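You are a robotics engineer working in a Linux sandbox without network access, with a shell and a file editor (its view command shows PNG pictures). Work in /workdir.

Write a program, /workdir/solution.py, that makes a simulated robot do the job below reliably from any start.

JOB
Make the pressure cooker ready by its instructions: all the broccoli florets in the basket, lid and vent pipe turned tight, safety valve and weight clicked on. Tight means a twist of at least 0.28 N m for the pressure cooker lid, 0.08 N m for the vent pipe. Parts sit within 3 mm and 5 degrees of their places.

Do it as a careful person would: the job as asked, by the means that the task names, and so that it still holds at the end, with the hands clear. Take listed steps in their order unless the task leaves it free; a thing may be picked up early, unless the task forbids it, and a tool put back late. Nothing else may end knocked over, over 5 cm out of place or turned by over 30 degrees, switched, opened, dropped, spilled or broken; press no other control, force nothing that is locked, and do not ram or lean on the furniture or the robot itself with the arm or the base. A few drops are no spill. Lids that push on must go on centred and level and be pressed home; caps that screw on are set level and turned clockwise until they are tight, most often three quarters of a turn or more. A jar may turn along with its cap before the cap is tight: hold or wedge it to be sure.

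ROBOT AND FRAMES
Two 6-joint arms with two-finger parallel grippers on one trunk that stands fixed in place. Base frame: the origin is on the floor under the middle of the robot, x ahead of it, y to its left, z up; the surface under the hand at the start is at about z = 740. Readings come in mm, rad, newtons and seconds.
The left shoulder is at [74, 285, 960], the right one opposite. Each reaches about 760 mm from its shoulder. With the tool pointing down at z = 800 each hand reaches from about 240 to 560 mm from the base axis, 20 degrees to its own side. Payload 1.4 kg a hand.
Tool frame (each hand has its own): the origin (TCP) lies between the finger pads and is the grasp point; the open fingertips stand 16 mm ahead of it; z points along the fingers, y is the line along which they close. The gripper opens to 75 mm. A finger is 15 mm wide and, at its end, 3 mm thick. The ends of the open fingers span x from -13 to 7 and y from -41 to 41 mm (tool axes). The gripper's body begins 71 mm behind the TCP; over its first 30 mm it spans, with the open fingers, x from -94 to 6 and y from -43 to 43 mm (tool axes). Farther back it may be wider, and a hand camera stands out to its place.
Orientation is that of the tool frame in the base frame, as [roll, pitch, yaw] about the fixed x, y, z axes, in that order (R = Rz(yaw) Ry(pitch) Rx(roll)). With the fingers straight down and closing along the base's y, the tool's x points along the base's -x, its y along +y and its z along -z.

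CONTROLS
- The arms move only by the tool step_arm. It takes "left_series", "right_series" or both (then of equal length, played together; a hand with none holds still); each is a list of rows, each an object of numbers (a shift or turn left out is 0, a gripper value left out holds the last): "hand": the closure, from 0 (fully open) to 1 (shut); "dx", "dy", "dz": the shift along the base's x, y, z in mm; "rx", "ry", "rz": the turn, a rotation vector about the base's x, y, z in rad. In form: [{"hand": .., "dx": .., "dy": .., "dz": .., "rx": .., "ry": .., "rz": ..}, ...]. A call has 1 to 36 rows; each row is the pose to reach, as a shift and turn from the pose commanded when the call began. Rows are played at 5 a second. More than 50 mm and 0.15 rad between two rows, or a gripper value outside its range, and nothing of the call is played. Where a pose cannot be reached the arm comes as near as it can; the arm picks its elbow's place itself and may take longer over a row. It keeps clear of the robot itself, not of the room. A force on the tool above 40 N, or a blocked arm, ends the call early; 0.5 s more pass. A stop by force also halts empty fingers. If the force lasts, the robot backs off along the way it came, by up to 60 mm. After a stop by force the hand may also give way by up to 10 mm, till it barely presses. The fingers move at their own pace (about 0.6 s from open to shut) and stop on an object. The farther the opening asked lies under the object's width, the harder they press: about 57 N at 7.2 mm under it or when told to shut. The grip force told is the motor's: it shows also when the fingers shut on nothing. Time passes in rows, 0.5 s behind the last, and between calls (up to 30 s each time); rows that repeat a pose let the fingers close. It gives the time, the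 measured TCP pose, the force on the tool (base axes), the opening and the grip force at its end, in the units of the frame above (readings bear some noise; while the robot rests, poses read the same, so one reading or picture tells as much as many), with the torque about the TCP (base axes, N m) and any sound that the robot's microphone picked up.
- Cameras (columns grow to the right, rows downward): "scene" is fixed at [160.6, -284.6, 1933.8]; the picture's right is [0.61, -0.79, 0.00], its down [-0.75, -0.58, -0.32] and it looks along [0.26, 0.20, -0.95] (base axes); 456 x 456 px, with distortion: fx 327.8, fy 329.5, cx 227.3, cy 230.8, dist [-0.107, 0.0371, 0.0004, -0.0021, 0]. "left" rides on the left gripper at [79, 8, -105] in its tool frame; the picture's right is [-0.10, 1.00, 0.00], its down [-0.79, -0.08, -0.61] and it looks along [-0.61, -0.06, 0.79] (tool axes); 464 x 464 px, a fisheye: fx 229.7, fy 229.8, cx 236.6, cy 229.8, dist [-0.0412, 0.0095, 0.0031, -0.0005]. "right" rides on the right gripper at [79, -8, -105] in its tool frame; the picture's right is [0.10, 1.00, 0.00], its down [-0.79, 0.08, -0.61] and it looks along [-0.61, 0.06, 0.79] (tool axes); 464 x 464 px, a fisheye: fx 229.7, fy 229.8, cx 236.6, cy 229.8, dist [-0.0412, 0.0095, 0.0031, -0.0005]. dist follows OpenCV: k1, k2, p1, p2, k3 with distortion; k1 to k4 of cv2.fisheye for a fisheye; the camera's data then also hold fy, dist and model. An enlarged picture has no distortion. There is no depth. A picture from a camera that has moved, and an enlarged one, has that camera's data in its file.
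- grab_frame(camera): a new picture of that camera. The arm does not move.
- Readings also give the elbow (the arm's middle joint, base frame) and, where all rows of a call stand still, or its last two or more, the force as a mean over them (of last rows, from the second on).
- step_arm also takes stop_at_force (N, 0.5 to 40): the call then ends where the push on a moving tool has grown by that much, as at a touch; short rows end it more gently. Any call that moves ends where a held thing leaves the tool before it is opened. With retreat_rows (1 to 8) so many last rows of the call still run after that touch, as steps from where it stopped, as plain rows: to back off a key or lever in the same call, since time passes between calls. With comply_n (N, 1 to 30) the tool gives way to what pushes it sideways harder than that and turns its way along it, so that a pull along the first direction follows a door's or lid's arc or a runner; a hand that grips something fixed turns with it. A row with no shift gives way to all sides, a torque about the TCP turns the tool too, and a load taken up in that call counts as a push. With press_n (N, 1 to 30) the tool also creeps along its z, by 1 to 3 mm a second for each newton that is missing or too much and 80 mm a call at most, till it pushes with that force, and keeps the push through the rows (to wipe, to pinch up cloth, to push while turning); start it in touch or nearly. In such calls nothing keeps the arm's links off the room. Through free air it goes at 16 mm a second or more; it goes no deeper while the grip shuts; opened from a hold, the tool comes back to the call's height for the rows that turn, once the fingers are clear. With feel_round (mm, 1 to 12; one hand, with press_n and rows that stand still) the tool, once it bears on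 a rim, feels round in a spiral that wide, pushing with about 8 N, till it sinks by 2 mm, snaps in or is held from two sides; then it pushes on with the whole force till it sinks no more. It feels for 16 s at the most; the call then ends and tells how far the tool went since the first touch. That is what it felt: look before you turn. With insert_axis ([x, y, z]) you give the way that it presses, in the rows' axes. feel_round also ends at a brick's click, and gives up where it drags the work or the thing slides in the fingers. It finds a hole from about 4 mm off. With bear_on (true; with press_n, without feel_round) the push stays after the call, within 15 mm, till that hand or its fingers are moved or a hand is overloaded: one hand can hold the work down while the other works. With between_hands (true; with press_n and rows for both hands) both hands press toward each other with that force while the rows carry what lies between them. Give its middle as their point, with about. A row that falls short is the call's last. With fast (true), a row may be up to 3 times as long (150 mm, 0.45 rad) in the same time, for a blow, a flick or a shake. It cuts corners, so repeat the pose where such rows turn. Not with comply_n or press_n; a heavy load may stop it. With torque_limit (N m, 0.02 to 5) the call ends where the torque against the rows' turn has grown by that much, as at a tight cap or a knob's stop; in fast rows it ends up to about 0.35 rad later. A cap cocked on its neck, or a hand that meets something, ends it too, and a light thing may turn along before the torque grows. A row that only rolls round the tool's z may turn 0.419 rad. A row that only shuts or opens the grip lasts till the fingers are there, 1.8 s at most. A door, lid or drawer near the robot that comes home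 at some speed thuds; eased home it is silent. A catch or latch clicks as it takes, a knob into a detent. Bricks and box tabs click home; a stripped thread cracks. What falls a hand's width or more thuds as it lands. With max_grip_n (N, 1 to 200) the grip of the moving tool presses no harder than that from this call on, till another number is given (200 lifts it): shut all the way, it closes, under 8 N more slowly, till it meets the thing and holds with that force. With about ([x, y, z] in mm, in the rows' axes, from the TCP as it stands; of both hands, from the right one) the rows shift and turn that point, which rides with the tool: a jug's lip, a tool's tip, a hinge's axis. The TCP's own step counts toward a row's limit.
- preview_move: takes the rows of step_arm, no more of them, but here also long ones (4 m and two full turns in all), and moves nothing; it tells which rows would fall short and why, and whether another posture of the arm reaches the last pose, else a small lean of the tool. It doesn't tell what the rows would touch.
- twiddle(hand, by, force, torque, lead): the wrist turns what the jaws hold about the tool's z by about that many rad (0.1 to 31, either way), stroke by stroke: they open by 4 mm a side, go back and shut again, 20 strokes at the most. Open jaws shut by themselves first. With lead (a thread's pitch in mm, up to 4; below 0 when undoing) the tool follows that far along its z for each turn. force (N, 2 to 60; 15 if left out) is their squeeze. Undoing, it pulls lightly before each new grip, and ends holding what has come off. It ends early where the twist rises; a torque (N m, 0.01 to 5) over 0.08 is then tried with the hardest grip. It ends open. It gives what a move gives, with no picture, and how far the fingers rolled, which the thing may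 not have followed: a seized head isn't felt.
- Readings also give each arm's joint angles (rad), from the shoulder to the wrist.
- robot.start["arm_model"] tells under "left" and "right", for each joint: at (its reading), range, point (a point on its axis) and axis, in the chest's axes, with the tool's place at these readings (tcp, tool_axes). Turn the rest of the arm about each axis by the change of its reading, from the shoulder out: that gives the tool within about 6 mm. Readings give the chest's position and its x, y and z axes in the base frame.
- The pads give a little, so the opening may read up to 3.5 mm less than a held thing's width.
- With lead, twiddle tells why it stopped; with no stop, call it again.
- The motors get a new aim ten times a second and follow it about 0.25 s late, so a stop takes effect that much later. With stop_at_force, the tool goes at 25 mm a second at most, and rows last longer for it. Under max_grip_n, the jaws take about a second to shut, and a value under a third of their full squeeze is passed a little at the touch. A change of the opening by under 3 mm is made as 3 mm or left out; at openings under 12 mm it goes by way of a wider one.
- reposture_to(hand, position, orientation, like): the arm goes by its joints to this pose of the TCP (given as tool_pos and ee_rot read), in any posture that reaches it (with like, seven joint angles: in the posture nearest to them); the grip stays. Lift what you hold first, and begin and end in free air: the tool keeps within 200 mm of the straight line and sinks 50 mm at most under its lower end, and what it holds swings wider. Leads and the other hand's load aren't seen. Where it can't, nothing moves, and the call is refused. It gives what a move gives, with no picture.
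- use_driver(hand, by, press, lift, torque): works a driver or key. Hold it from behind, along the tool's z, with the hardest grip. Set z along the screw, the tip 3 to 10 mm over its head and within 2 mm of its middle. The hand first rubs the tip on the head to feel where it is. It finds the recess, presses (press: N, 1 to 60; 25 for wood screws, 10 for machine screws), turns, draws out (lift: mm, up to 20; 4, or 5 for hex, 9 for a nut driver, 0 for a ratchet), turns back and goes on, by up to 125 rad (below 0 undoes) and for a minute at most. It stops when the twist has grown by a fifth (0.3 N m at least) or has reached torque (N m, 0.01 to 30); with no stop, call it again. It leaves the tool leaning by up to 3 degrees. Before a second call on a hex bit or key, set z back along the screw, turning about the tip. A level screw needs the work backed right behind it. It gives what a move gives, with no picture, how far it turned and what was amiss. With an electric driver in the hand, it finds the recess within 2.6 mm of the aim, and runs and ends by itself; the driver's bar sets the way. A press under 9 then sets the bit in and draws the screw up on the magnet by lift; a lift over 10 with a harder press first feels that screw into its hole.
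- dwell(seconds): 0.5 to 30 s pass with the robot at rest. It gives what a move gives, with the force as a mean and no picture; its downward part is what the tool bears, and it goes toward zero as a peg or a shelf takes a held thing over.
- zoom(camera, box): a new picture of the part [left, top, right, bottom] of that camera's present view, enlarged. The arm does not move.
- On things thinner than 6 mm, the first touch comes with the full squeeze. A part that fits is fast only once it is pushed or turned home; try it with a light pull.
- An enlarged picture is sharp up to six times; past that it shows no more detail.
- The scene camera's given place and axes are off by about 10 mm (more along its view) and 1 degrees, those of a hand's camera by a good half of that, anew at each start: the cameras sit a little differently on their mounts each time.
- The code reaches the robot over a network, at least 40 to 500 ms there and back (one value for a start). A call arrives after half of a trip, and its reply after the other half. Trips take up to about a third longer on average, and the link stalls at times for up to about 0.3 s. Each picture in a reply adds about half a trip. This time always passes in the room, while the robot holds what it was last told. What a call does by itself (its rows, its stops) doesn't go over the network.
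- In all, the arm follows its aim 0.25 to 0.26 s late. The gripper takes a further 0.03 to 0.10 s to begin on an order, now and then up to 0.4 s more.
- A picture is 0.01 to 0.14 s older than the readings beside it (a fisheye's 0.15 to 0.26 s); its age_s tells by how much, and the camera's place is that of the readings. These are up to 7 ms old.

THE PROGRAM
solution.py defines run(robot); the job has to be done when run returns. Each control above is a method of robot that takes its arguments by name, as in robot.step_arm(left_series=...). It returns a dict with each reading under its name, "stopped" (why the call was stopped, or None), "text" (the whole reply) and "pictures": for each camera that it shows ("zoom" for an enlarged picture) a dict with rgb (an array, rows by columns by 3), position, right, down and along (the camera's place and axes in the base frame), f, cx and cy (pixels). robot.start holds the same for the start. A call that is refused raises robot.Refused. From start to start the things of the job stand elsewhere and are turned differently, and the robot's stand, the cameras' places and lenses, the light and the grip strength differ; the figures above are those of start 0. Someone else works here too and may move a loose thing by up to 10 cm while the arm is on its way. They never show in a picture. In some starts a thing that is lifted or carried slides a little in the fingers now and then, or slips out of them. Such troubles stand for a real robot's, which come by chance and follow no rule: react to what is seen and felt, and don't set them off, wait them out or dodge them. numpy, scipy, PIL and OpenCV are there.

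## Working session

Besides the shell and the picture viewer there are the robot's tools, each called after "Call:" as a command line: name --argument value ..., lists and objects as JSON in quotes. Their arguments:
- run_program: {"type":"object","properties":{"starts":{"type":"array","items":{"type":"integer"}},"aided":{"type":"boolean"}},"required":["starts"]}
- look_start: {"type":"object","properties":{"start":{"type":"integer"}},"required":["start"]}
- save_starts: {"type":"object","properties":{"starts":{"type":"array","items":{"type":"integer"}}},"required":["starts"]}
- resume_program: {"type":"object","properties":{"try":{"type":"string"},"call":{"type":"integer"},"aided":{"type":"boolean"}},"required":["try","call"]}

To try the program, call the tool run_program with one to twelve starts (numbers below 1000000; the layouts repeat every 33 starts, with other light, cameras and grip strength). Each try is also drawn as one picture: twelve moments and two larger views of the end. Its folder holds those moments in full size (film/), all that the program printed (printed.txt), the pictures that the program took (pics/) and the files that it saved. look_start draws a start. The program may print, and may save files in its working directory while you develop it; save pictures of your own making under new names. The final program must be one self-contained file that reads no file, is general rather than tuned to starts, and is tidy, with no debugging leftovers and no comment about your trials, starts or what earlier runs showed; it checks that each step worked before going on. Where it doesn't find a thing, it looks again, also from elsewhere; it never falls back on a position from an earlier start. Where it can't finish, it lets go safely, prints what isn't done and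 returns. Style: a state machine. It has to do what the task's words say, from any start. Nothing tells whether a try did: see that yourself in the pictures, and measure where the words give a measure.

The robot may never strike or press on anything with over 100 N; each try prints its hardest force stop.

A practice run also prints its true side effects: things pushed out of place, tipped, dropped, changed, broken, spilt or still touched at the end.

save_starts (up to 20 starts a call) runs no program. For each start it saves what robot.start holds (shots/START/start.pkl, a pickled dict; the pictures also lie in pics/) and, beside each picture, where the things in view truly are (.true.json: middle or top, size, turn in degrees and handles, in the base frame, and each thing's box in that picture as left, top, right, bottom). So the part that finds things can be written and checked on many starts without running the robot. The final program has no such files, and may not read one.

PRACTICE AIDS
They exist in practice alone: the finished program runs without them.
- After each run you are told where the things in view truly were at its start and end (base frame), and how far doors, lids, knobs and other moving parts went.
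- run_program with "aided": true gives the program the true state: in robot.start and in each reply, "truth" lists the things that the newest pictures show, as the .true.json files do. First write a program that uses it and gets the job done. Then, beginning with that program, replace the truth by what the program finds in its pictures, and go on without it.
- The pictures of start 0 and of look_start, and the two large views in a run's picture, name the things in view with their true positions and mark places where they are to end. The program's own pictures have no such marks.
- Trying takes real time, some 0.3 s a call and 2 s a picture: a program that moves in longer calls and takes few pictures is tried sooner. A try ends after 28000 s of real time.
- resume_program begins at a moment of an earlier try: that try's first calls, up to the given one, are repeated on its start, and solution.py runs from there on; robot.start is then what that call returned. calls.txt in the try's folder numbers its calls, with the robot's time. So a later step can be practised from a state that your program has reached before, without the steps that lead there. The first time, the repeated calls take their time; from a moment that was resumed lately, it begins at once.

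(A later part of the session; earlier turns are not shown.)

```bash
cd /workdir && cat dev/src/40_parts.py dev/src/45_things.py
```

```text
# ---------------------------------------------------------------- the parts' shapes (origin under the middle, z up)

def finger_edges(opening):
    corners = np.array([(6.6, 0.0, 16.9), (8.1, 1.7, 14.0), (8.7, 6.4, -13.4), (9.5, 21.8, -51.7),
                        (-4.6, 0.0, 16.7), (-19.2, 0.0, 0.0), (-34.0, 0.1, -17.6)])
    rows = []
    for side in (-1, 1):
        points = (corners + [0, opening / 2, 0]) * [1, side, 1]
        for a, b, count, weight, outward in ((0, 1, 4, 3, UP), (1, 2, 14, 1, (0, side, 0)), (2, 3, 24, 1, (0, side, 0)),
                                             (0, 4, 4, 1, (0, -side, 0)), (4, 5, 8, 1, (0, -side, 0)),
                                             (5, 6, 10, 1, (0, -side, 0))):
            share = (np.arange(count)[:, None] + 0.5) / count
            rows.append(edges(points[a] + share * (points[b] - points[a]), unit(points[b] - points[a]), outward,
                              (0.8, 0.2, -0.3), weight))
    return np.vstack(rows)


def rounded(radius, low, high, edge):
    """The profile of a cylinder whose upper edge is rounded."""
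    return [(radius, low), (radius, high - edge), (radius - 0.29 * edge, high - 0.29 * edge), (radius - edge, high)]


VALVE_CAP = turned_body([(7.5, 6.7), (8.5, 7.2)] + rounded(9, 8.2, 20, 1.9))
VALVE_STEM = turned_body([(4.2, 0), (5.1, 1), (5.1, 7)], count=24)
PIPE_NUT = turned_body([(9.81, 0), (9.81, 12)], count=6)
PIPE_TUBE = turned_body([(4.45, 12), (4.45, 32)], count=32)
WEIGHT_CAP = turned_body([(15, 18), (15, 20)])
WEIGHT_KNOB = turned_body(rounded(9, 25, 33, 2))
WEIGHT_BODY = turned_body([(14.5, 0), (15, 0.5), (15, 18)])
STUD, SOCKET = np.array([52.4, 0.0, 35.3]), np.array([-52.4, 0.0, 34.5])
STUD_BODY = turned_body([(4, -9.5), (4, -1), (3, 0)])
SOCKET_BODY = turned_body([(11.5, -9.5), (11.5, -0.5), (11, 0)])
LID_DOME = turned_body([(97.2, 14), (72, 25)], count=90)
LID_KNOB = turned_body([(22, 37.5), (22, 56), (20.5, 57.5)])
BASKET_KNOB = turned_body([(9, 56), (9, 73)], count=24)


def valve_edges(eye):
    return np.vstack([not_behind(outline(VALVE_CAP, eye, RED), VALVE_STEM, eye, 0),
                      not_behind(outline(VALVE_STEM, eye, RED, 28), VALVE_CAP, eye, 2)])


def seated_valve_edges(eye):
    return outline(VALVE_CAP, eye, RED)


def pipe_edges(eye):
    nut = np.vstack([outline(PIPE_NUT, eye, BRASS, weight=0.5), creases(PIPE_NUT, eye)])
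    rows = [not_behind(nut, PIPE_TUBE, eye), not_behind(outline(PIPE_TUBE, eye, BRASS, 40, 0.5), PIPE_NUT, eye)]
    if unit(eye - 32 * UP)[2] > 0.25:
        rows += [rim(4.45, 32, ANY, 24), rim(1.45, 32, DARK, 12, 2.0)]
    return np.vstack(rows)


def weight_edges(eye):
    return np.vstack([not_behind(outline(WEIGHT_CAP, eye, ANY), WEIGHT_KNOB, eye),
                      not_behind(outline(WEIGHT_KNOB, eye, ANY, 40), WEIGHT_CAP, eye, 0),
                      not_behind(outline(WEIGHT_BODY, eye, ANY, weight=0.5), WEIGHT_CAP, eye),
                      outline(WEIGHT_KNOB, eye, ANY, 32, 0.5)])


def lid_edges(eye):
    return np.vstack([not_behind(rim(97.2, 14, GREY, 90), LID_KNOB, eye), rim(21, 55, ANY, 30)])


def far_lid_edges(eye):
    return np.vstack([not_behind(outline(LID_DOME, eye, GREY, 90), LID_KNOB, eye), outline(LID_KNOB, eye, DARK)])


def stud_edges(eye):
    return np.vstack([outline(STUD_BODY, eye, ANY, 40), rim(3, 0, ANY, 24)])


def socket_edges(eye):
    return np.vstack([outline(SOCKET_BODY, eye, ANY), rim(7, 0, ANY, 30), rim(5.4, -1.7, (0.3, 0.3, 0.3), 30)])


def pot_edges(eye):
    return np.vstack([rim(92, 113.5, GREY), rim(77, 110, ANY)])


def handle_edges(eye):
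    rows = [edges([(122 * end, y, 87) for y in range(-18, 19, 4)], (0, 1, 0), (end, 0, 0), DARK) for end in (-1, 1)]
    rows += [edges([(x * end, 26 * side, 87) for x in range(103, 117, 3)], (1, 0, 0), (0, side, 0), DARK)
             for end in (-1, 1) for side in (-1, 1)]
    return np.vstack(rows)


def trivet_edges(eye):
    return np.vstack([hoop(70.5, 23, 4, eye, ANY), rim(11, 25, ANY, 16)])


def seated_trivet_edges(eye):
    return np.vstack([hoop(70, 23, 4, eye, LIGHT), rim(10, 25, ANY, 16)])


def basket_edges(eye):
    return np.vstack([rim(73, 40, GREY), rim(70, 40, ANY)])


def seated_basket_edges(eye):
    return np.vstack([rim(72.4, 40, LIGHT), outline(BASKET_KNOB, eye, DARK, 16)])


def ring_edges(eye):
    rows = hoop(83.6, 4.5, 5, eye, BLUE)
    outward = unit(rows[:, :3] * [1, 1, 0])
    rows[:, :3] += 1.5 * np.sign(np.sum(rows[:, 6:9] * outward, 1, keepdims=True)) * outward + 2 * np.sign(rows[:, 8:9]) * UP
    return rows


# ---------------------------------------------------------------- the things and how each is seen and held

SOLID = -1000.0
STEEL, WOOD, RUBBER = (-0.9, -0.24), (-0.3, 1.0), (-3.0, -0.75)
ALL_ROUND = rad(np.arange(0, 360, 10))


def grip(point, depth, lean, yaw=0.0):
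    """The tool's pose when it pinches the point that far ahead of the TCP. Leaning forward raises its heel."""
    axes = tool_axes(rad(yaw), rad(lean))
    return pose(point - depth * axes[:, 2], axes)


def is_lying(frame):
    return tilt_of(frame) > rad(45)


class Thing:
    """A part, and where it was last seen. Its frame has the origin under its middle and z up.

    posts are upright tubes (x, y, inner and outer radius, top) that stand for it in planning.
    Its edges are fitted about the point at the pivot's height. The fingers open to "opening" to take it and to
    "release" to let go, and read a "width" while they hold it.
    """
    name, radius, top, pivot = "", 0.0, 0.0, 0.0
    width, opening, release, squeeze = (0.0, 0.0), FULL_OPENING, FULL_OPENING, 60.0
    leans, speed = (0, 10, -10, 20, -20, 30, -30, 38, 45), 50.0
    symmetry = ALL_ROUND
    small, bands, edges, seated_edges = False, None, None, None
    least_score, tilting, swinging, rocking = 0.4, 0.02, 0.06, 0.0

    def __init__(self):
        self.frame, self.level, self.mark, self.fitted = None, TABLE, object(), False
        self.wound, self.clicked, self.stuck = 0.0, False, 0

    @property
    def place(self):
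        return self.frame[:3, 3]

    @property
    def middle(self):
        return apply(self.frame, self.pivot * UP)

    @property
    def plumb(self):
        """Its frame, set upright about its middle unless it lies on its side."""
        if is_lying(self.frame):
            return self.frame
        return turned(self.frame, turn_onto(self.frame[:3, 2], UP), self.middle)

    @property
    def bottom(self):
        """The height of what it rests on."""
        return self.place[2]

    @property
    def sunk(self):
        """How far a small thing seems to lie below its level, which is the arm's error in height."""
        return self.small * np.clip(self.level - self.bottom, -4, 4)

    def posts(self):
        return [(0, 0, SOLID, self.radius, self.top)]

    def obstacles(self):
        posts = np.array(self.posts(), float)
        posts[:, :2] = apply(self.frame, posts[:, :3] * [1, 1, 0])[:, :2]
        posts[:, 4] += self.place[2]
        return posts

    def balls(self):
        """Balls in the thing's frame that stand for it while it is carried."""
        if self.small:
            return np.array([[0, 0, self.top / 2, max(self.radius, self.top / 2), 0]])
        middles = np.vstack([circle(self.radius - 5, 5, 24), circle(self.radius / 2, 5, 8)])
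        return np.column_stack([middles, np.tile([5.0, 0.0], (len(middles), 1))])

    def hull(self, margin=0.0):
        return apply(self.frame, turned_body([(self.radius + margin, 0), (self.radius + margin, self.top)], count=16))

    def solids(self):
        """Convex bodies that cover what the thing hides."""
        return [self.hull(2.0)]

    def grips(self):
        """Grips in the thing's frame, what speaks against each, and what against using it to put the thing in place."""
        return [(self.grip(lean), 0.0, self.unfitness(lean)) for lean in self.leans]

    def unfitness(self, lean):
        return 0.0

    def stances(self, frame):
        """The frames that a thing in this frame might as well have."""
        return spun(frame, self.symmetry)

    def motion_since(self, before):
        """How the thing has moved from that frame. A round thing's turn about its own axis does not count."""
        frame = self.frame
        if self.symmetry is ALL_ROUND:
            frame = pose(self.place, levelled(before, frame[:3, 2])[:3, :3])
        return frame @ inverse(before)

    def rests(self, spot):
        """The frames in which the thing may be set down on a spot."""
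        return spun(spot, np.arange(0, 2 * np.pi / len(self.symmetry) - 0.01, rad(40)))

    def tip(self, grip):
        """The tilt from which it is left to rock back onto its foot, which spares that grip some of its lean."""
        angle = self.rocking * (grip[2, 2] > -np.cos(rad(25)))
        return pose(self.radius * np.sin(angle) * UP, turn(angle * unit(np.cross(UP, grip[:3, 2]))))

    def find_turn(self, views, frame):
        return frame

    def measure(self, view, spread, seated=False):
        """The thing's frame by that picture, if it is within about that spread of where it was."""
        freedom = leeway(spread, min(spread / 2, 3 + spread / 4), min(self.tilting, 0.02) if seated else self.tilting)
        found = fit(view, seated and self.seated_edges or self.edges, self.plumb, freedom, spread, self.pivot)
        if found.score > self.least_score + 0.8 * max(0.3 - found.seen, 0) and found.seen > 0.12:
            return found.frame


def turn_by_contrast(views, frame, angles, inside, outside, colour):
    """The frame turned to where the points inside differ most from those outside in that colour."""
    frames, gains = spun(frame, angles), np.zeros(len(angles))
    for view in views:
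        pixels = [view.project(np.array([apply(one, points) for one in frames])) for points in (inside, outside)]
        change = np.sum((view.sample(view.sharp, pixels[1]) - view.sample(view.sharp, pixels[0])) * colour, -1)
        gains += np.mean(np.clip(change, -0.3, 1.0) * view.shows(pixels[0]) * view.shows(pixels[1]), 1)
    return frames[np.argmax(ndimage.gaussian_filter1d(gains, 2, mode="wrap"))]


class Pot(Thing):
    name, radius, top, pivot = "pot", 92.0, 114.0, 112.0
    width, opening, release = (11.0, 24.0), 42.0, 42.0
    tilting = 0.01
    bands = [(55, 112, *STEEL)]
    edges = staticmethod(pot_edges)

    def posts(self):
        return [(0, 0, 77, 92, 114)] + [(x, y, SOLID, 16, 87) for x in (-107, 107) for y in (-11, 11)]

    def hull(self, margin=0.0):
        handles = [(x, y, z) for x in (-124 - margin, 124 + margin) for y in (-26, 26) for z in (68, 88)]
        return np.vstack([super().hull(margin), apply(self.frame, handles)])

    def grips(self):
        brim = np.array([0, 84.5, 109])
        return [(turned(grip(brim, 2, lean, yaw), turn([rad(-skew), 0, 0]), brim), skew / 5, 0.0)
                for lean in (0, 15, 30) for yaw in (0, 180) for skew in (0, 10, 20, 30, 38)]

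    def find_turn(self, views, frame):
        frames = spun(frame, rad(np.arange(-90, 90, 4)))
        fits = [[fit(view, handle_edges, one, leeway(2, 1, 0.005, 0.03)) for view in views] for one in frames]
        return frames[np.argmax([sum(found.score * found.seen ** 0.5 for found in some) for some in fits])]


class Trivet(Thing):
    name, radius, top, pivot = "trivet", 73.0, 25.0, 23.0
    width, opening, release = (0.8, 6.5), 20.0, 14.0
    symmetry = rad([0, 120, 240])
    bands = [(45, 23, *WOOD), (85, 23, *WOOD), (70.5, 23, -0.75, 0.2)]
    edges, seated_edges = staticmethod(trivet_edges), staticmethod(seated_trivet_edges)

    def posts(self):
        return [(0, 0, SOLID, 11, 25), (0, 0, 68, 73, 25)]

    def solids(self):
        return []

    def grips(self):
        inward = [(grip([-26, 0, 21], 7, lean), 0.0, 0.0 if 0 < lean < 20 else np.inf)
                  for lean in (10, 16, 4, 25, 35, 45, -15)]
        return inward + [(grip([-40, 0, 21], 7, lean, 180), 2.0, np.inf) for lean in (0, 15, 30, 45)]

    def find_turn(self, views, frame):
        spokes = spun(np.eye(4), self.symmetry)
        inside, outside = (np.vstack([apply(spoke, [(-out, side, 24) for out in range(18, 62, 4) for side in sides])
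                                      for spoke in spokes]) for sides in ((0, 0), (-7, 7)))
        return turn_by_contrast(views, frame, rad(np.arange(-60, 60, 1.0)), inside, outside, GREY)

    def measure(self, view, spread, seated=False):
        frame = super().measure(view, spread, seated)
        return frame if frame is None else self.find_turn([view], frame)


class Basket(Thing):
    name, radius, top, pivot = "basket", 73.0, 74.0, 40.0
    width, opening, release = (13.0, 22.0), 42.0, 32.0
    bands = [(50, 40, *STEEL), (85, 40, *WOOD)]
    edges, seated_edges = staticmethod(basket_edges), staticmethod(seated_basket_edges)

    def posts(self):
        return [(0, 0, SOLID, 10, 74), (0, 0, 66, 73, 40)]

    def grip(self, lean):
        return grip([0, 0, 65], 5, lean)

    def solids(self):
        return [apply(self.frame, turned_body(profile, count=24)) for profile in ([(75, 0), (75, 41)], [(11, 40), (11, 76)])]


class Ring(Thing):
    name, radius, top, pivot = "ring", 87.0, 9.0, 4.5
    width, opening, release, squeeze = (3.0, 12.0), 26.0, 17.0, 25.0
    tilting = 0.06
    bands = [(83.5, 4.5, *RUBBER)]
    edges = staticmethod(ring_edges)

    def posts(self):
        return [(0, 0, 80, 87, 9)]

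    def solids(self):
        hoops = np.stack([apply(self.frame, circle(radius, height, 36)) for radius in (78, 89) for height in (-1, 10)], 1)
        return np.concatenate([hoops, np.roll(hoops, 1, 0)], 1)

    def grips(self):
        return [(grip([0, 83.5, 4.5], 13.5 + lean / 15, lean, yaw), lean / 8, 0.0)
                for lean in (0, 15, 30) for yaw in (0, 180)]


class Lid(Thing):
    name, radius, top, pivot = "lid", 98.0, 58.0, 14.0
    width, opening, release = (36.0, 49.0), 66.0, 60.0
    leans = (0, 10, -10, 20, 30, 38, 45, 52)
    bands = [(60, 24, *STEEL), (110, 14, *WOOD)]
    edges = staticmethod(lid_edges)

    def posts(self):
        return [(0, 0, SOLID, 23, 58), (0, 0, SOLID, 76, 25), (0, 0, SOLID, 98, 16)]

    def solids(self):
        return [apply(self.frame, turned_body([(radius + 2, 0), (radius + 2, top + 1)], count=24))
                for _, _, _, radius, top in self.posts()]

    def grip(self, lean):
        return grip([0, 0, 47], 3, lean)

    def unfitness(self, lean):
        """A hand that leans sees little of the pot past the lid, and sags the more."""
        return 0.6 * max(lean - 10, 0) + 15.0 * (lean > 30)

    def find_turn(self, views, frame):
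        """By the socket's dark hole or the red valve in it, and by the brass pipe on the stud."""
        marks = ((SOCKET, 34.5, 2.5, 8.5), (SOCKET, 46, 4, 17), (STUD, 36, 5, 16))
        inside = np.vstack([circle(radius, height, 12, centre) for centre, height, radius, _ in marks])
        outside = np.vstack([circle(radius, height, 12, centre) for centre, height, _, radius in marks])
        colours = np.repeat([(0.45, 0.35, 0), (-1.2, 1.7, -0.5), (0, -1.5, 1.5)], 12, 0)
        return turn_by_contrast(views, frame, rad(np.arange(0, 360, 1.0)), inside, outside, colours)


class FarLid(Lid):
    """The lid where it can only be dragged: the hand lies low and the fingertips just get round knob, socket or stud."""
    width, opening, release, speed = (4.0, 49.0), 70.0, 70.0, 30.0
    symmetry = [0.0]
    edges = staticmethod(far_lid_edges)

    def grips(self):
        return ([(grip([0, 0, 50], depth, lean, yaw), depth / 4, np.inf)
                 for lean in (50, 55, 59, 63, 67) for depth in (6, 11, 15) for yaw in range(0, 360, 10)]
                + [(grip([boss[0], 0, 33], 14, lean, facing + yaw), 8 + abs(yaw) / 10, np.inf)
                   for boss, facing in ((SOCKET, 0), (STUD, 180)) for lean in (52, 57, 60) for yaw in range(-40, 41, 10)])


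class FarthestLid(FarLid):
    """The lid beyond even that reach. The hand lies on its side and nips the knob, clear of socket and stud."""
    width, opening, release, speed = (16.0, 33.0), 36.0, 38.0, 20.0

    def grips(self):
        grips = []
        for lean, side, yaw, half in itertools.product((70, 75), (-1, 1), range(30, 126, 5), (0, 180)):
            axes = tool_axes(rad(90 * side), rad(lean), 0.0)
            tool = pose([-16.5, 0, 30.5] + axes @ [0, np.sign(axes[2, 1]) * self.opening / 2, -FINGERTIP], axes)
            drawback = 25 + (75 - lean) / 2 + max(abs(yaw - 78) - 35, 0) / 4
            grips.append((spun(np.eye(4), [rad(half - side * yaw)])[0] @ tool, drawback, np.inf))
        return grips


class Floret(Thing):
    """It lies on its side, with the origin under its head and x pointing away from its stem."""
    name, radius, top, pivot, small = "floret", 30.0, 41.0, 21.0, True
    width, opening, release, squeeze = (24.0, 58.0), 68.0, 58.0, 12.0
    symmetry = [0.0]
    area = (500, 3200)

    @staticmethod
    def coloured(tint):
        return (tint[..., 0] < -0.36) & (tint[..., 1] > 0.1)

    def posts(self):
        return [(0, 0, SOLID, 14, 41), (0, 12, SOLID, 12, 35), (0, -12, SOLID, 12, 35), (-26, 0, SOLID, 11, 28)]

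    def measure(self, view, spread):
        """A view from the side tells little about the floret's distance and heading: if it has not moved, it keeps them."""
        trust, frames = np.array([1, 1, 4 if self.fitted else 100]), []
        middle = np.r_[self.place[:2], self.level + self.pivot]
        for _, pixels in blobs(view, self, middle[2]):
            light = view.sharp[pixels[:, 1].astype(int), pixels[:, 0].astype(int), 1]
            stem = light > np.mean(np.percentile(light, [30, 95]))
            ray = view.rays(pixels[~stem].mean(0))
            head = view.eye + ray * (trust * ray @ (middle - view.eye)) / (trust * ray @ ray)
            at_rest = self.fitted and flat_distance(head, middle) < 14
            ahead = self.frame[:3, 0] if at_rest else head - view.on_level(pixels[stem].mean(0), head[2])
            if norm(head - middle) < 2 * spread + 10:
                frames.append(pose([*head[:2], self.level], turn(heading(ahead) * UP)))
        return min(frames, key=lambda frame: flat_distance(frame[:3, 3], middle), default=None)

    def grips(self):
        yaws = (0, 20, -20, 40, -40, 65, -65, 90, -90, 120, -120, 155, -155, 180)
        return [(grip([-9 * np.sin(rad(yaw)) ** 2, 0, 20], 7, lean, yaw), 14 * abs(np.sin(rad(yaw))) ** 1.5 + 4 * (lean > 30), 0.0)
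                for lean in (0, 12, -12, 25, -25, 40) for yaw in yaws]


class Fitting(Thing):
    """A small part that goes onto the lid upright. It may be found lying, at one of a few tilts, the steadiest last."""
    small, twists, tilts = True, [0.0], [np.pi / 2]
    leans = (0, 15, -15, 30, 42, 48, 54, 60, -36, -42, -48, -54, -60, 75, -75, 90, -90, 105, -105, 120, -120)

    @property
    def bottom(self):
        return apply(self.frame, self.body)[:, 2].min()

    def obstacles(self):
        if not is_lying(self.frame):
            return super().obstacles()
        middle = apply(self.frame, self.top / 2 * UP)
        return np.array([[*middle[:2], SOLID, np.hypot(self.radius, self.top / 2), self.level + 2 * self.radius]])

    def unfitness(self, lean):
        return np.inf if lean else 0.0

    def stances(self, frame):
        if not is_lying(frame):
            return super().stances(frame)
        return spun(frame, np.arctan2(frame[2, 1], frame[2, 0]) + rad([0, 15, -15, 180, 165, 195]))

    def lying(self, spot, yaw, tilt):
        """Its frame when it lies with its middle over the spot."""
        axes = turn(yaw * UP) @ turn([0, tilt, 0]) @ turn(rad(30) * UP)
        return pose(spot - self.top / 2 * toward(yaw) - (self.body @ axes[2]).min() * UP, axes)

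    def rests(self, spot):
        yaws = rad(np.arange(0, 360, 45)) if is_lying(self.frame) else []
        return [spot] + [self.lying(spot[:3, 3], yaw, self.tilts[-1]) for yaw in yaws]

    def measure(self, view, spread):
        """Tried in each way that it may rest on a level surface, and then as if it leant on something."""
        spot = np.r_[apply(self.frame, self.top / 2 * UP)[:2], (self.level + self.bottom) / 2]
        guesses = list(spun(raised(self.plumb, spot[2] - self.bottom), self.twists))
        yaws = [heading(self.frame[:, 2])] if is_lying(self.frame) else []
        if not self.fitted:
            patches = [place for place, _ in blobs(view, self, self.level + self.radius)]
            spot = np.r_[min(patches, key=lambda one: flat_distance(one, spot), default=spot)[:2], self.level]
            guesses, yaws, spread = list(spun(pose(spot), self.twists)), rad(np.arange(0, 360, 30)), 7
        guesses += [self.lying(spot, yaw, tilt) for yaw in yaws for tilt in self.tilts]
        found = max((fit(view, self.edges, guess, leeway(spread, 3 + spread / 10, 0.025, 0.2), spread, self.pivot)
                     for guess in guesses), key=lambda one: one.score)
        leaning = fit(view, self.edges, found.frame, leeway(3, 3, 0.2, 0.2), 3, self.pivot)
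        found = leaning if leaning.score > found.score + 0.08 else found
        if found.score > self.least_score and found.seen > 0.3:
            return found.frame


class Valve(Fitting):
    name, radius, top, pivot = "safety valve", 9.0, 20.0, 14.0
    body = np.vstack([VALVE_STEM, VALVE_CAP])
    width, opening, release = (14.0, 20.5), 38.0, 30.0
    area, swinging = (170, 700), 0.005
    depth, least_depth = 4.5, 0.8
    edges, seated_edges = staticmethod(valve_edges), staticmethod(seated_valve_edges)

    @staticmethod
    def coloured(tint):
        return tint[..., 0] > 0.42

    def grip(self, lean):
        return grip([0, 0, 14], 11.5 + abs(lean) / 50, lean)


class Weight(Fitting):
    name, radius, top, pivot = "weight", 15.0, 33.0, 22.0
    body = np.vstack([WEIGHT_BODY, WEIGHT_CAP, WEIGHT_KNOB])
    width, opening, release = (26.0, 32.5), 50.0, 42.0
    area, depth, least_depth = (330, 1500), 13.0, 6.5
    edges = staticmethod(weight_edges)

    @staticmethod
    def coloured(tint):
        warmth = tint[..., 0] + tint[..., 1]
        return (warmth < -0.15) & (warmth + 0.4 * tint[..., 2] < -0.42) & (tint[..., 2] < -0.25) & (tint[..., 0] > -0.4)

    def grip(self, lean):
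        return grip([0, 0, 13], 8, lean)


class Pipe(Fitting):
    name, radius, top, pivot = "vent pipe", 10.0, 32.0, 12.0
    body, tilts, rocking = np.vstack([PIPE_NUT, PIPE_TUBE]), rad([90, 101.5]), rad(13)
    width, opening, release = (5.0, 21.5), 32.0, 26.0
    area, twists, least_score = (130, 800), rad([0, 20, -20]), 0.33
    depth, least_depth = 5.3, 2.6
    edges = staticmethod(pipe_edges)

    @staticmethod
    def coloured(tint):
        return (tint[..., 1] > 0.31) & (np.abs(tint[..., 0]) < 0.25)

    def grip(self, lean):
        """By the tube from its end, and by the nut from the side."""
        if abs(lean) > 60:
            return grip([0, 0, 6], 11.5, lean)
        return grip([0, 0, 24], max(8 + abs(lean) / 20, 11 - abs(lean) / 10), lean)
```

```bash
cd /workdir && cat dev/src/50_arm.py dev/src/55_calib.py
```

```text
# ---------------------------------------------------------------- moving one arm

class Arm:
    """One arm with its hand camera. Moves are closed on the readings, which takes out the arm's sag."""

    def __init__(self, robot, side, readings):
        self.robot, self.side, self.readings = robot, side, readings
        foot = np.add(robot.start["arm_model"][side]["point"][0], robot.start["chest position"])
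        self.reach = Reach([foot[0], foot[1], robot.start["chest position"][2]])
        self.lens = robot.start["pictures"][side]
        self.mount = inverse(self.reading) @ self.camera_as_told(self.lens)
        self.errors = np.zeros(14)
        self.table_tint = np.zeros(3)
        self.held, self.hold, self.origin = None, None, None
        self.stopped, self.at_limit, self.clicks, self.failures = None, False, 0, []

    @property
    def reading(self):
        angles = self.readings[self.side + "_ee_rot"]
        return pose(self.readings[self.side + "_tool_pos"], Rotation.from_euler("xyz", angles).as_matrix())

    @property
    def tool(self):
        return self.actual(self.reading)

    def hinges(self, reading):
        """The axes of the first eight errors: the foot's two tilts and the six joints' offsets."""
        return [(self.reach.foot, axis) for axis in np.eye(3)[:2]] + self.reach.joints(reading)

    def actual(self, reading):
        """Where the tool is when it is read there. Errors 8 to 10 shift the foot, the last three turn the camera."""
        tool = reading
        for (point, axis), error in zip(self.hinges(reading)[::-1], self.errors[7::-1]):
            tool = turned(tool, turn(error * axis), point)
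        return shifted(tool, self.errors[8:11])

    def camera(self, tool):
        return tool @ pose(np.zeros(3), turn(self.errors[11:])) @ self.mount

    def as_read(self, tool):
        reading = tool
        for _ in range(3):
            reading = reading @ inverse(self.actual(reading)) @ tool
        return reading

    @property
    def opening(self):
        return self.readings[self.side + "_opening"]

    @property
    def force(self):
        return np.array(self.readings[self.side + "_wrist_force"], float)

    @staticmethod
    def camera_as_told(picture):
        axes = np.array([picture["right"], picture["down"], picture["along"]], float).T
        return pose(picture["position"], Rotation.from_matrix(axes).as_matrix())

    def call(self, control, **arguments):
        try:
            reply = getattr(self.robot, control)(**arguments)
        except self.robot.Refused as refusal:
            raise Trouble("%s was refused: %s" % (control, refusal))
        self.readings.update({key: value for key, value in reply.items() if key.startswith(("left_", "right_"))})
        self.stopped = reply.get("stopped")
        self.clicks += len(re.findall("heard:.*(?:snap|click)", reply.get("text", "")))
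        return reply

    def view(self, box=None):
        if box is None:
            picture = self.call("grab_frame", camera=self.side)["pictures"][self.side]
        else:
            picture = self.call("zoom", camera=self.side, box=[float(edge) for edge in box])["pictures"]["zoom"]
        return View(picture, self)

    def close_view(self, place, radius):
        """An enlarged picture of a ball of that radius."""
        whole = View(self.lens, self)
        half = np.clip(whole.focal[0] * radius / norm(place - whole.eye), whole.size / 12, whole.size / 3)
        middle = np.clip(whole.project(place), half, whole.size - half)
        return self.view(np.r_[middle - half, middle + half])

    def finger_view(self):
        return self.close_view(apply(self.tool, [0, 0, 5]), 60)

    def calibrate_camera(self, views):
        """Place the camera on the hand by the fingers' outline, which stays sharp in a blend of pictures."""
        view = views[0]
        view.rgb = np.mean([one.rgb for one in views], 0)
        view.clear = np.pad(np.ones((view.size - 6,) * 2, np.uint8), 3)
        fingers = finger_edges(np.mean([one.opening for one in views]))
        shifts = [(*across, along) for across in circle(8, 0, 4)[:, :2] for along in range(-32, 33, 16)]
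        fits = [fit(view, lambda eye: fingers, shifted(view.tool, view.camera[:3, :3] @ shift),
                    leeway(14, 14, 0.008, 0.008), search=10) for shift in shifts]
        found = max(fits, key=lambda one: one.score)
        if found.score > 0.5:
            self.mount = inverse(found.frame) @ view.camera
        return found.score > 0.5

    def send(self, start, path, opening=None, **options):
        """Command the steps from the start to each pose of the path."""
        rows = []
        for step in path:
            change = np.r_[step[:3, 3] - start[:3, 3], turn_vector(step[:3, :3] @ start[:3, :3].T)]
            rows.append(dict(zip(("dx", "dy", "dz", "rx", "ry", "rz"), map(float, change))))
            if opening is not None:
                rows[-1]["hand"] = float(np.clip(1 - opening / FULL_OPENING, 0, 1))
        reply = self.call("step_arm", **{self.side + "_series": rows}, **options)
        self.at_limit = "at its end" in reply.get("text", "")
        return "out of reach" not in reply.get("text", "")

    def play(self, path, opening=None, rest=1, **options):
        """Run through the poses, five a second. True if nothing stopped the arm.

        A joint at its end is freed with a longer first step; a command that the arm cannot follow is taken back.
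        """
        path = [self.as_read(step) for step in path]
        while self.at_limit and len(path) > 1 and np.less(gap(path[1], self.reading), (30, 0.12)).all():
            path.pop(0)
        path += path[-1:] * rest
        for first in range(0, len(path), 36):
            part = path[first:first + 36]
            reachable = self.send(self.reading, part, opening, **options)
            lag = gap(self.reading, part[-1])[0]
            if not self.stopped and lag > (35 if reachable else 15):
                if reachable:
                    self.send(part[-1], [blend(part[-1], self.reading, share) for share in np.linspace(0, 1, 8)])
                self.stopped = "it fell short by %.0f mm" % lag
            if self.stopped:
                return False
        return True

    def paced(self, way, speed):
        """Poses along a way, a fifth of a second apart, with a soft start and stop, and slower at full stretch."""
        way = [blend(a, b, share) for a, b in zip(way, way[1:]) for share in np.arange(4) / 4] + way[-1:]
        _, radius, height, pitch, _, _ = self.reach.posture(np.array([self.as_read(step) for step in way]))
        bends = np.abs(np.diff(self.reach.fold(radius, height, pitch)[3]))
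        steps = [gap(a, b) for a, b in zip(way, way[1:])]
        time = np.r_[0, np.cumsum([max(length / speed, 150 * bend / speed, angle / min(0.5, speed / 100))
                                   for (length, angle), bend in zip(steps, bends)])]
        count = int(np.ceil(5 * time[-1])) + 1
        weights = np.minimum(np.minimum(np.arange(count), np.arange(count)[::-1]) + 1, 2)
        places = np.interp(np.cumsum(weights) / weights.sum() * time[-1], time, np.arange(len(way)))
        return [blend(way[int(at)], way[min(int(at) + 1, len(way) - 1)], at % 1) for at in places]

    def line(self, goal, speed=80.0, **options):
        return self.play(self.paced([self.tool, goal], speed), **options)

    def follow(self, way, speed, opening=None):
        """Go along the way. An arm that gets blocked goes some of it back."""
        if not self.play(self.paced(way, speed), opening):
            reason, apart = self.stopped, [gap(step, self.tool)[0] for step in way]
            if "blocked" in reason:
                self.failures.append(way[-1])
                back = [way[index] for index in range(np.argmin(apart))[::-1] if apart[index] < 80]
                self.play(self.paced([self.tool] + (back or way[:1]), 50.0))
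            raise Trouble("the %s arm was stopped: %s" % (self.side, reason))

    def steer(self, goal, speed):
        self.follow([self.tool, goal], speed)

    def settle(self, goal, speed=60.0, within=0.8, tries=3):
        """Go straight to the goal and trim until the readings agree with it, but not against something in the way."""
        for _ in range(tries):
            self.steer(goal, speed)
            length, angle = gap(self.tool, goal)
            if length < within and angle < rad(0.8) or self.force @ unit(self.tool[:3, 3] - goal[:3, 3]) > 8:
                break

    def lower(self, goal):
        """Sink to the goal, or until the load meets something."""
        borne = self.force[2]
        for _ in range(3):
            if not self.line(goal, 10.0, stop_at_force=12) or self.force[2] > borne + 3 or self.tool[2, 3] < goal[2, 3] + 0.7:
                break

    def twist(self, point, angle, step, **options):
        """Turn clockwise about an upright axis through the point, that much a row. Gives the angle that was made."""
        start, before = self.tool, self.reach.posture(self.tool)
        angles = np.r_[0, 0, np.arange(step, angle + step / 2, step)]
        for first in range(0, len(angles), 35):
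            if not self.play([shifted(turned(start, turn(-one * UP), point), (self.tool[2, 3] - start[2, 3]) * UP)
                              for one in angles[first:first + 35]], **options):
                break
        change = before - self.reach.posture(self.tool)
        return change[0] + change[5]

    def set_opening(self, opening, **options):
        self.play([self.tool], opening, rest=2, **options)

    def shut(self, squeeze):
        """Close the fingers with that force, until they come no further."""
        for _ in range(4):
            before = self.opening
            self.set_opening(0.0, max_grip_n=squeeze)
            if self.readings[self.side + "_gripper_force"] > 0.6 * min(squeeze, 40) or before - self.opening < 0.5:
                break

    def sweep(self, start, goal):
        """A way that swings about the arm's foot, so that it stays within reach."""
        a, b = self.reach.posture(start), self.reach.posture(goal)
        length, angle = gap(start, goal)
        count = int(max(length / 25, max(angle, abs(b[5] - a[5])) / 0.15)) + 2
        way = []
        for share in np.linspace(0, 1, count):
            step = self.reach.tool(a + share * (b - a))
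            step[2, 3] = start[2, 3] + share * (goal[2, 3] - start[2, 3])
            way.append(step)
        return way

    def drawn_in(self, tools):
        """The poses, moved toward the arm's foot as far as they need to be within reach."""
        drawn, inward = np.array(tools), unit((self.reach.foot - tools[..., :3, 3]) * [1, 1, 0])
        for _ in range(12):
            slack = self.slack(drawn)
            if np.all(slack >= 0):
                break
            drawn[..., :3, 3] += inward * np.where(slack < 0, np.minimum(1.5 - slack, 12), 0)[..., None]
        return np.where((slack < 0)[..., None, None], tools, drawn)

    def slack(self, tools):
        """How far the poses are inside the arm's limits, which hold for the joints as they are read."""
        return self.reach.slack(tools, self.errors[5], self.errors[7])

    def slack_as_read(self, tools):
        """The same with all of the arm's errors, for poses at the very end of its reach."""
        return np.array([self.reach.slack(self.as_read(tool)) for tool in tools])

    def failures_at(self, tools):
        """For each pose, how often one much like it has come to nothing."""
        return sum((np.linalg.norm(tools[:, :3, 3] - failed[:3, 3], axis=1) < 30)
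                   & (np.einsum("nij,ij->n", tools[:, :3, :3], failed[:3, :3]) > 2.9) for failed in self.failures)

    def clearance(self, room, tools, balls):
        """For each pose, how far the forearm and the balls that ride with the tool are from the room."""
        return np.minimum(room.clearance(carried(tools, balls), balls[:, 3:]),
                          room.clearance(self.reach.forearm(tools), FOREARM_BALLS))

    def route(self, goal, room, balls):
        """The lowest way up, across and down that keeps the balls clear of the room."""
        ends, best = np.array([self.tool, goal]), (-np.inf, None)
        heights = np.arange(ends[:, 2, 3].min(), max(TABLE + 330, ends[0, 2, 3] + 1), 15.0)
        rises = np.maximum(heights - ends[:, 2, 3:], 0)
        shafts = np.array([[raised(end, rise) for rise in some] for end, some in zip(ends, rises)])
        shafts[rises > 0] = self.drawn_in(shafts[rises > 0])
        clear = self.clearance(room, shafts, balls)
        for top in range(len(heights)):
            across = np.array(self.sweep(*shafts[:, top]))
            away = np.linalg.norm(across[:, :3, 3] - ends[:, None, :3, 3], axis=2)
            needed = np.minimum(np.min(np.minimum(clear[:, :1], 18) - 2 + 0.3 * away, 0), 18)
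            merit = np.minimum([np.min(self.clearance(room, across, balls) - needed),
                                clear[1, :top + 1].min() - min(clear[1, 0], 8) + 2,
                                2 * (self.slack(across[1:]).min() + 2)], 0).sum()
            if merit > best[0]:
                best = (merit, [*shafts[0, :top], *across, *shafts[1, :top][::-1]])
            if merit >= 0:
                break
        if best[0] < -1: print("   route merit", best[0], clear[:, 0], goal[:3, 3])
        if best[0] < -14:
            self.failures.append(goal)
            raise Trouble("the %s arm finds no clear way" % self.side)
        return best[1]

    def shape(self, opening=None):
        """The balls that fill the hand and what it holds."""
        balls = hand_shape(max(self.opening, opening or 0.0))
        if self.held is None:
            return balls
        load = self.held.balls()
        load[:, :3] = apply(self.hold, load[:, :3])
        return np.vstack([balls, load])

    def landings(self, frame):
        """The frames in which the held thing may be let go so that it comes to rest in that one."""
        frames = spun(frame, self.held.symmetry)
        return frames if is_lying(frame) else frames @ self.held.tip(inverse(self.hold))

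    def travel(self, goal, room, opening=None):
        self.follow(self.route(goal, room, self.shape(opening)), 170.0 if self.held is None else 120.0, opening)
        if gap(self.tool, goal)[0] > 4:
            self.settle(goal, within=3.0)


# ---------------------------------------------------------------- calibrating the arms on what they see

ERROR_SPREAD = np.r_[rad([0.4, 0.5, 0.7, 0.7, 1.3, 2.0, 2.0, 4.0]), 4.0, 4.0, 4.0, rad([0.4, 0.4, 0.4])]


class Calibration:
    """Finds both arms' errors from sightings of things that stand upright on the table and have not moved."""

    def __init__(self, arms):
        self.arms, self.sightings, self.marks = list(arms), [], {}

    def add(self, view, frame, thing, level):
        """The thing was seen at this frame; its foot is known to be at that level."""
        local = inverse(view.camera) @ frame
        point = apply(frame, thing.pivot * UP)
        self.marks.setdefault(thing.mark, point[:2].copy())
        self.sightings.append((view.arm, view.reading, apply(local, thing.pivot * UP), local[:3, 2], thing.mark,
                               level + thing.pivot, not thing.small))

    def solve(self, rounds=2):
        marks = list(self.marks)
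        size = 28 + 2 * len(marks)
        for _ in range(rounds):
            prior = np.r_[np.tile(ERROR_SPREAD, 2), np.full(2 * len(marks), 1000.0)] ** -2
            normal = np.diag(prior)
            pull = -prior * np.r_[self.arms[0].errors, self.arms[1].errors, np.zeros(2 * len(marks))]
            for arm, reading, local_point, local_axis, mark, height, wide in self.sightings:
                tool = arm.actual(reading)
                camera = arm.camera(tool)
                point, axis = apply(camera, local_point), camera[:3, :3] @ local_axis
                hinges = arm.hinges(reading) + [(tool[:3, 3], one) for one in tool[:3, :3].T]
                origins, axes = (np.array(part) for part in zip(*hinges))
                turns = np.vstack([np.cross(axes, point - origins).T, np.cross(axes, UP).T[:2]])
                slope = np.zeros((5, size))
                first = 14 * self.arms.index(arm)
                slope[:, first:first + 14] = np.hstack([turns[:, :8], np.eye(5)[:, :3], turns[:, 8:]])
                first = 28 + 2 * marks.index(mark)
                slope[:2, first:first + 2] = -np.eye(2)
                sight, distance = unit(point - camera[:3, 3]), norm(point - camera[:3, 3])
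                along = np.outer(sight, sight)
                weight = np.eye(5) / (0.01 + distance / 30000 if wide else 0.05)
                weight[:3, :3] = (np.eye(3) - along) / (0.5 + (distance / 280) ** 2) + along / (1 + (distance / 150) ** 2)
                miss = weight @ np.r_[self.marks[mark] - point[:2], height - point[2], -axis[:2]]
                slope = weight @ slope
                trust = 1 / (1 + miss @ miss / 30)
                normal += trust * slope.T @ slope
                pull += trust * slope.T @ miss
            change = np.linalg.solve(normal, pull)
            for index, arm in enumerate(self.arms):
                arm.errors = arm.errors + change[14 * index:14 * index + 14]
            for index, mark in enumerate(marks):
                self.marks[mark] = self.marks[mark] + change[28 + 2 * index:30 + 2 * index]
```

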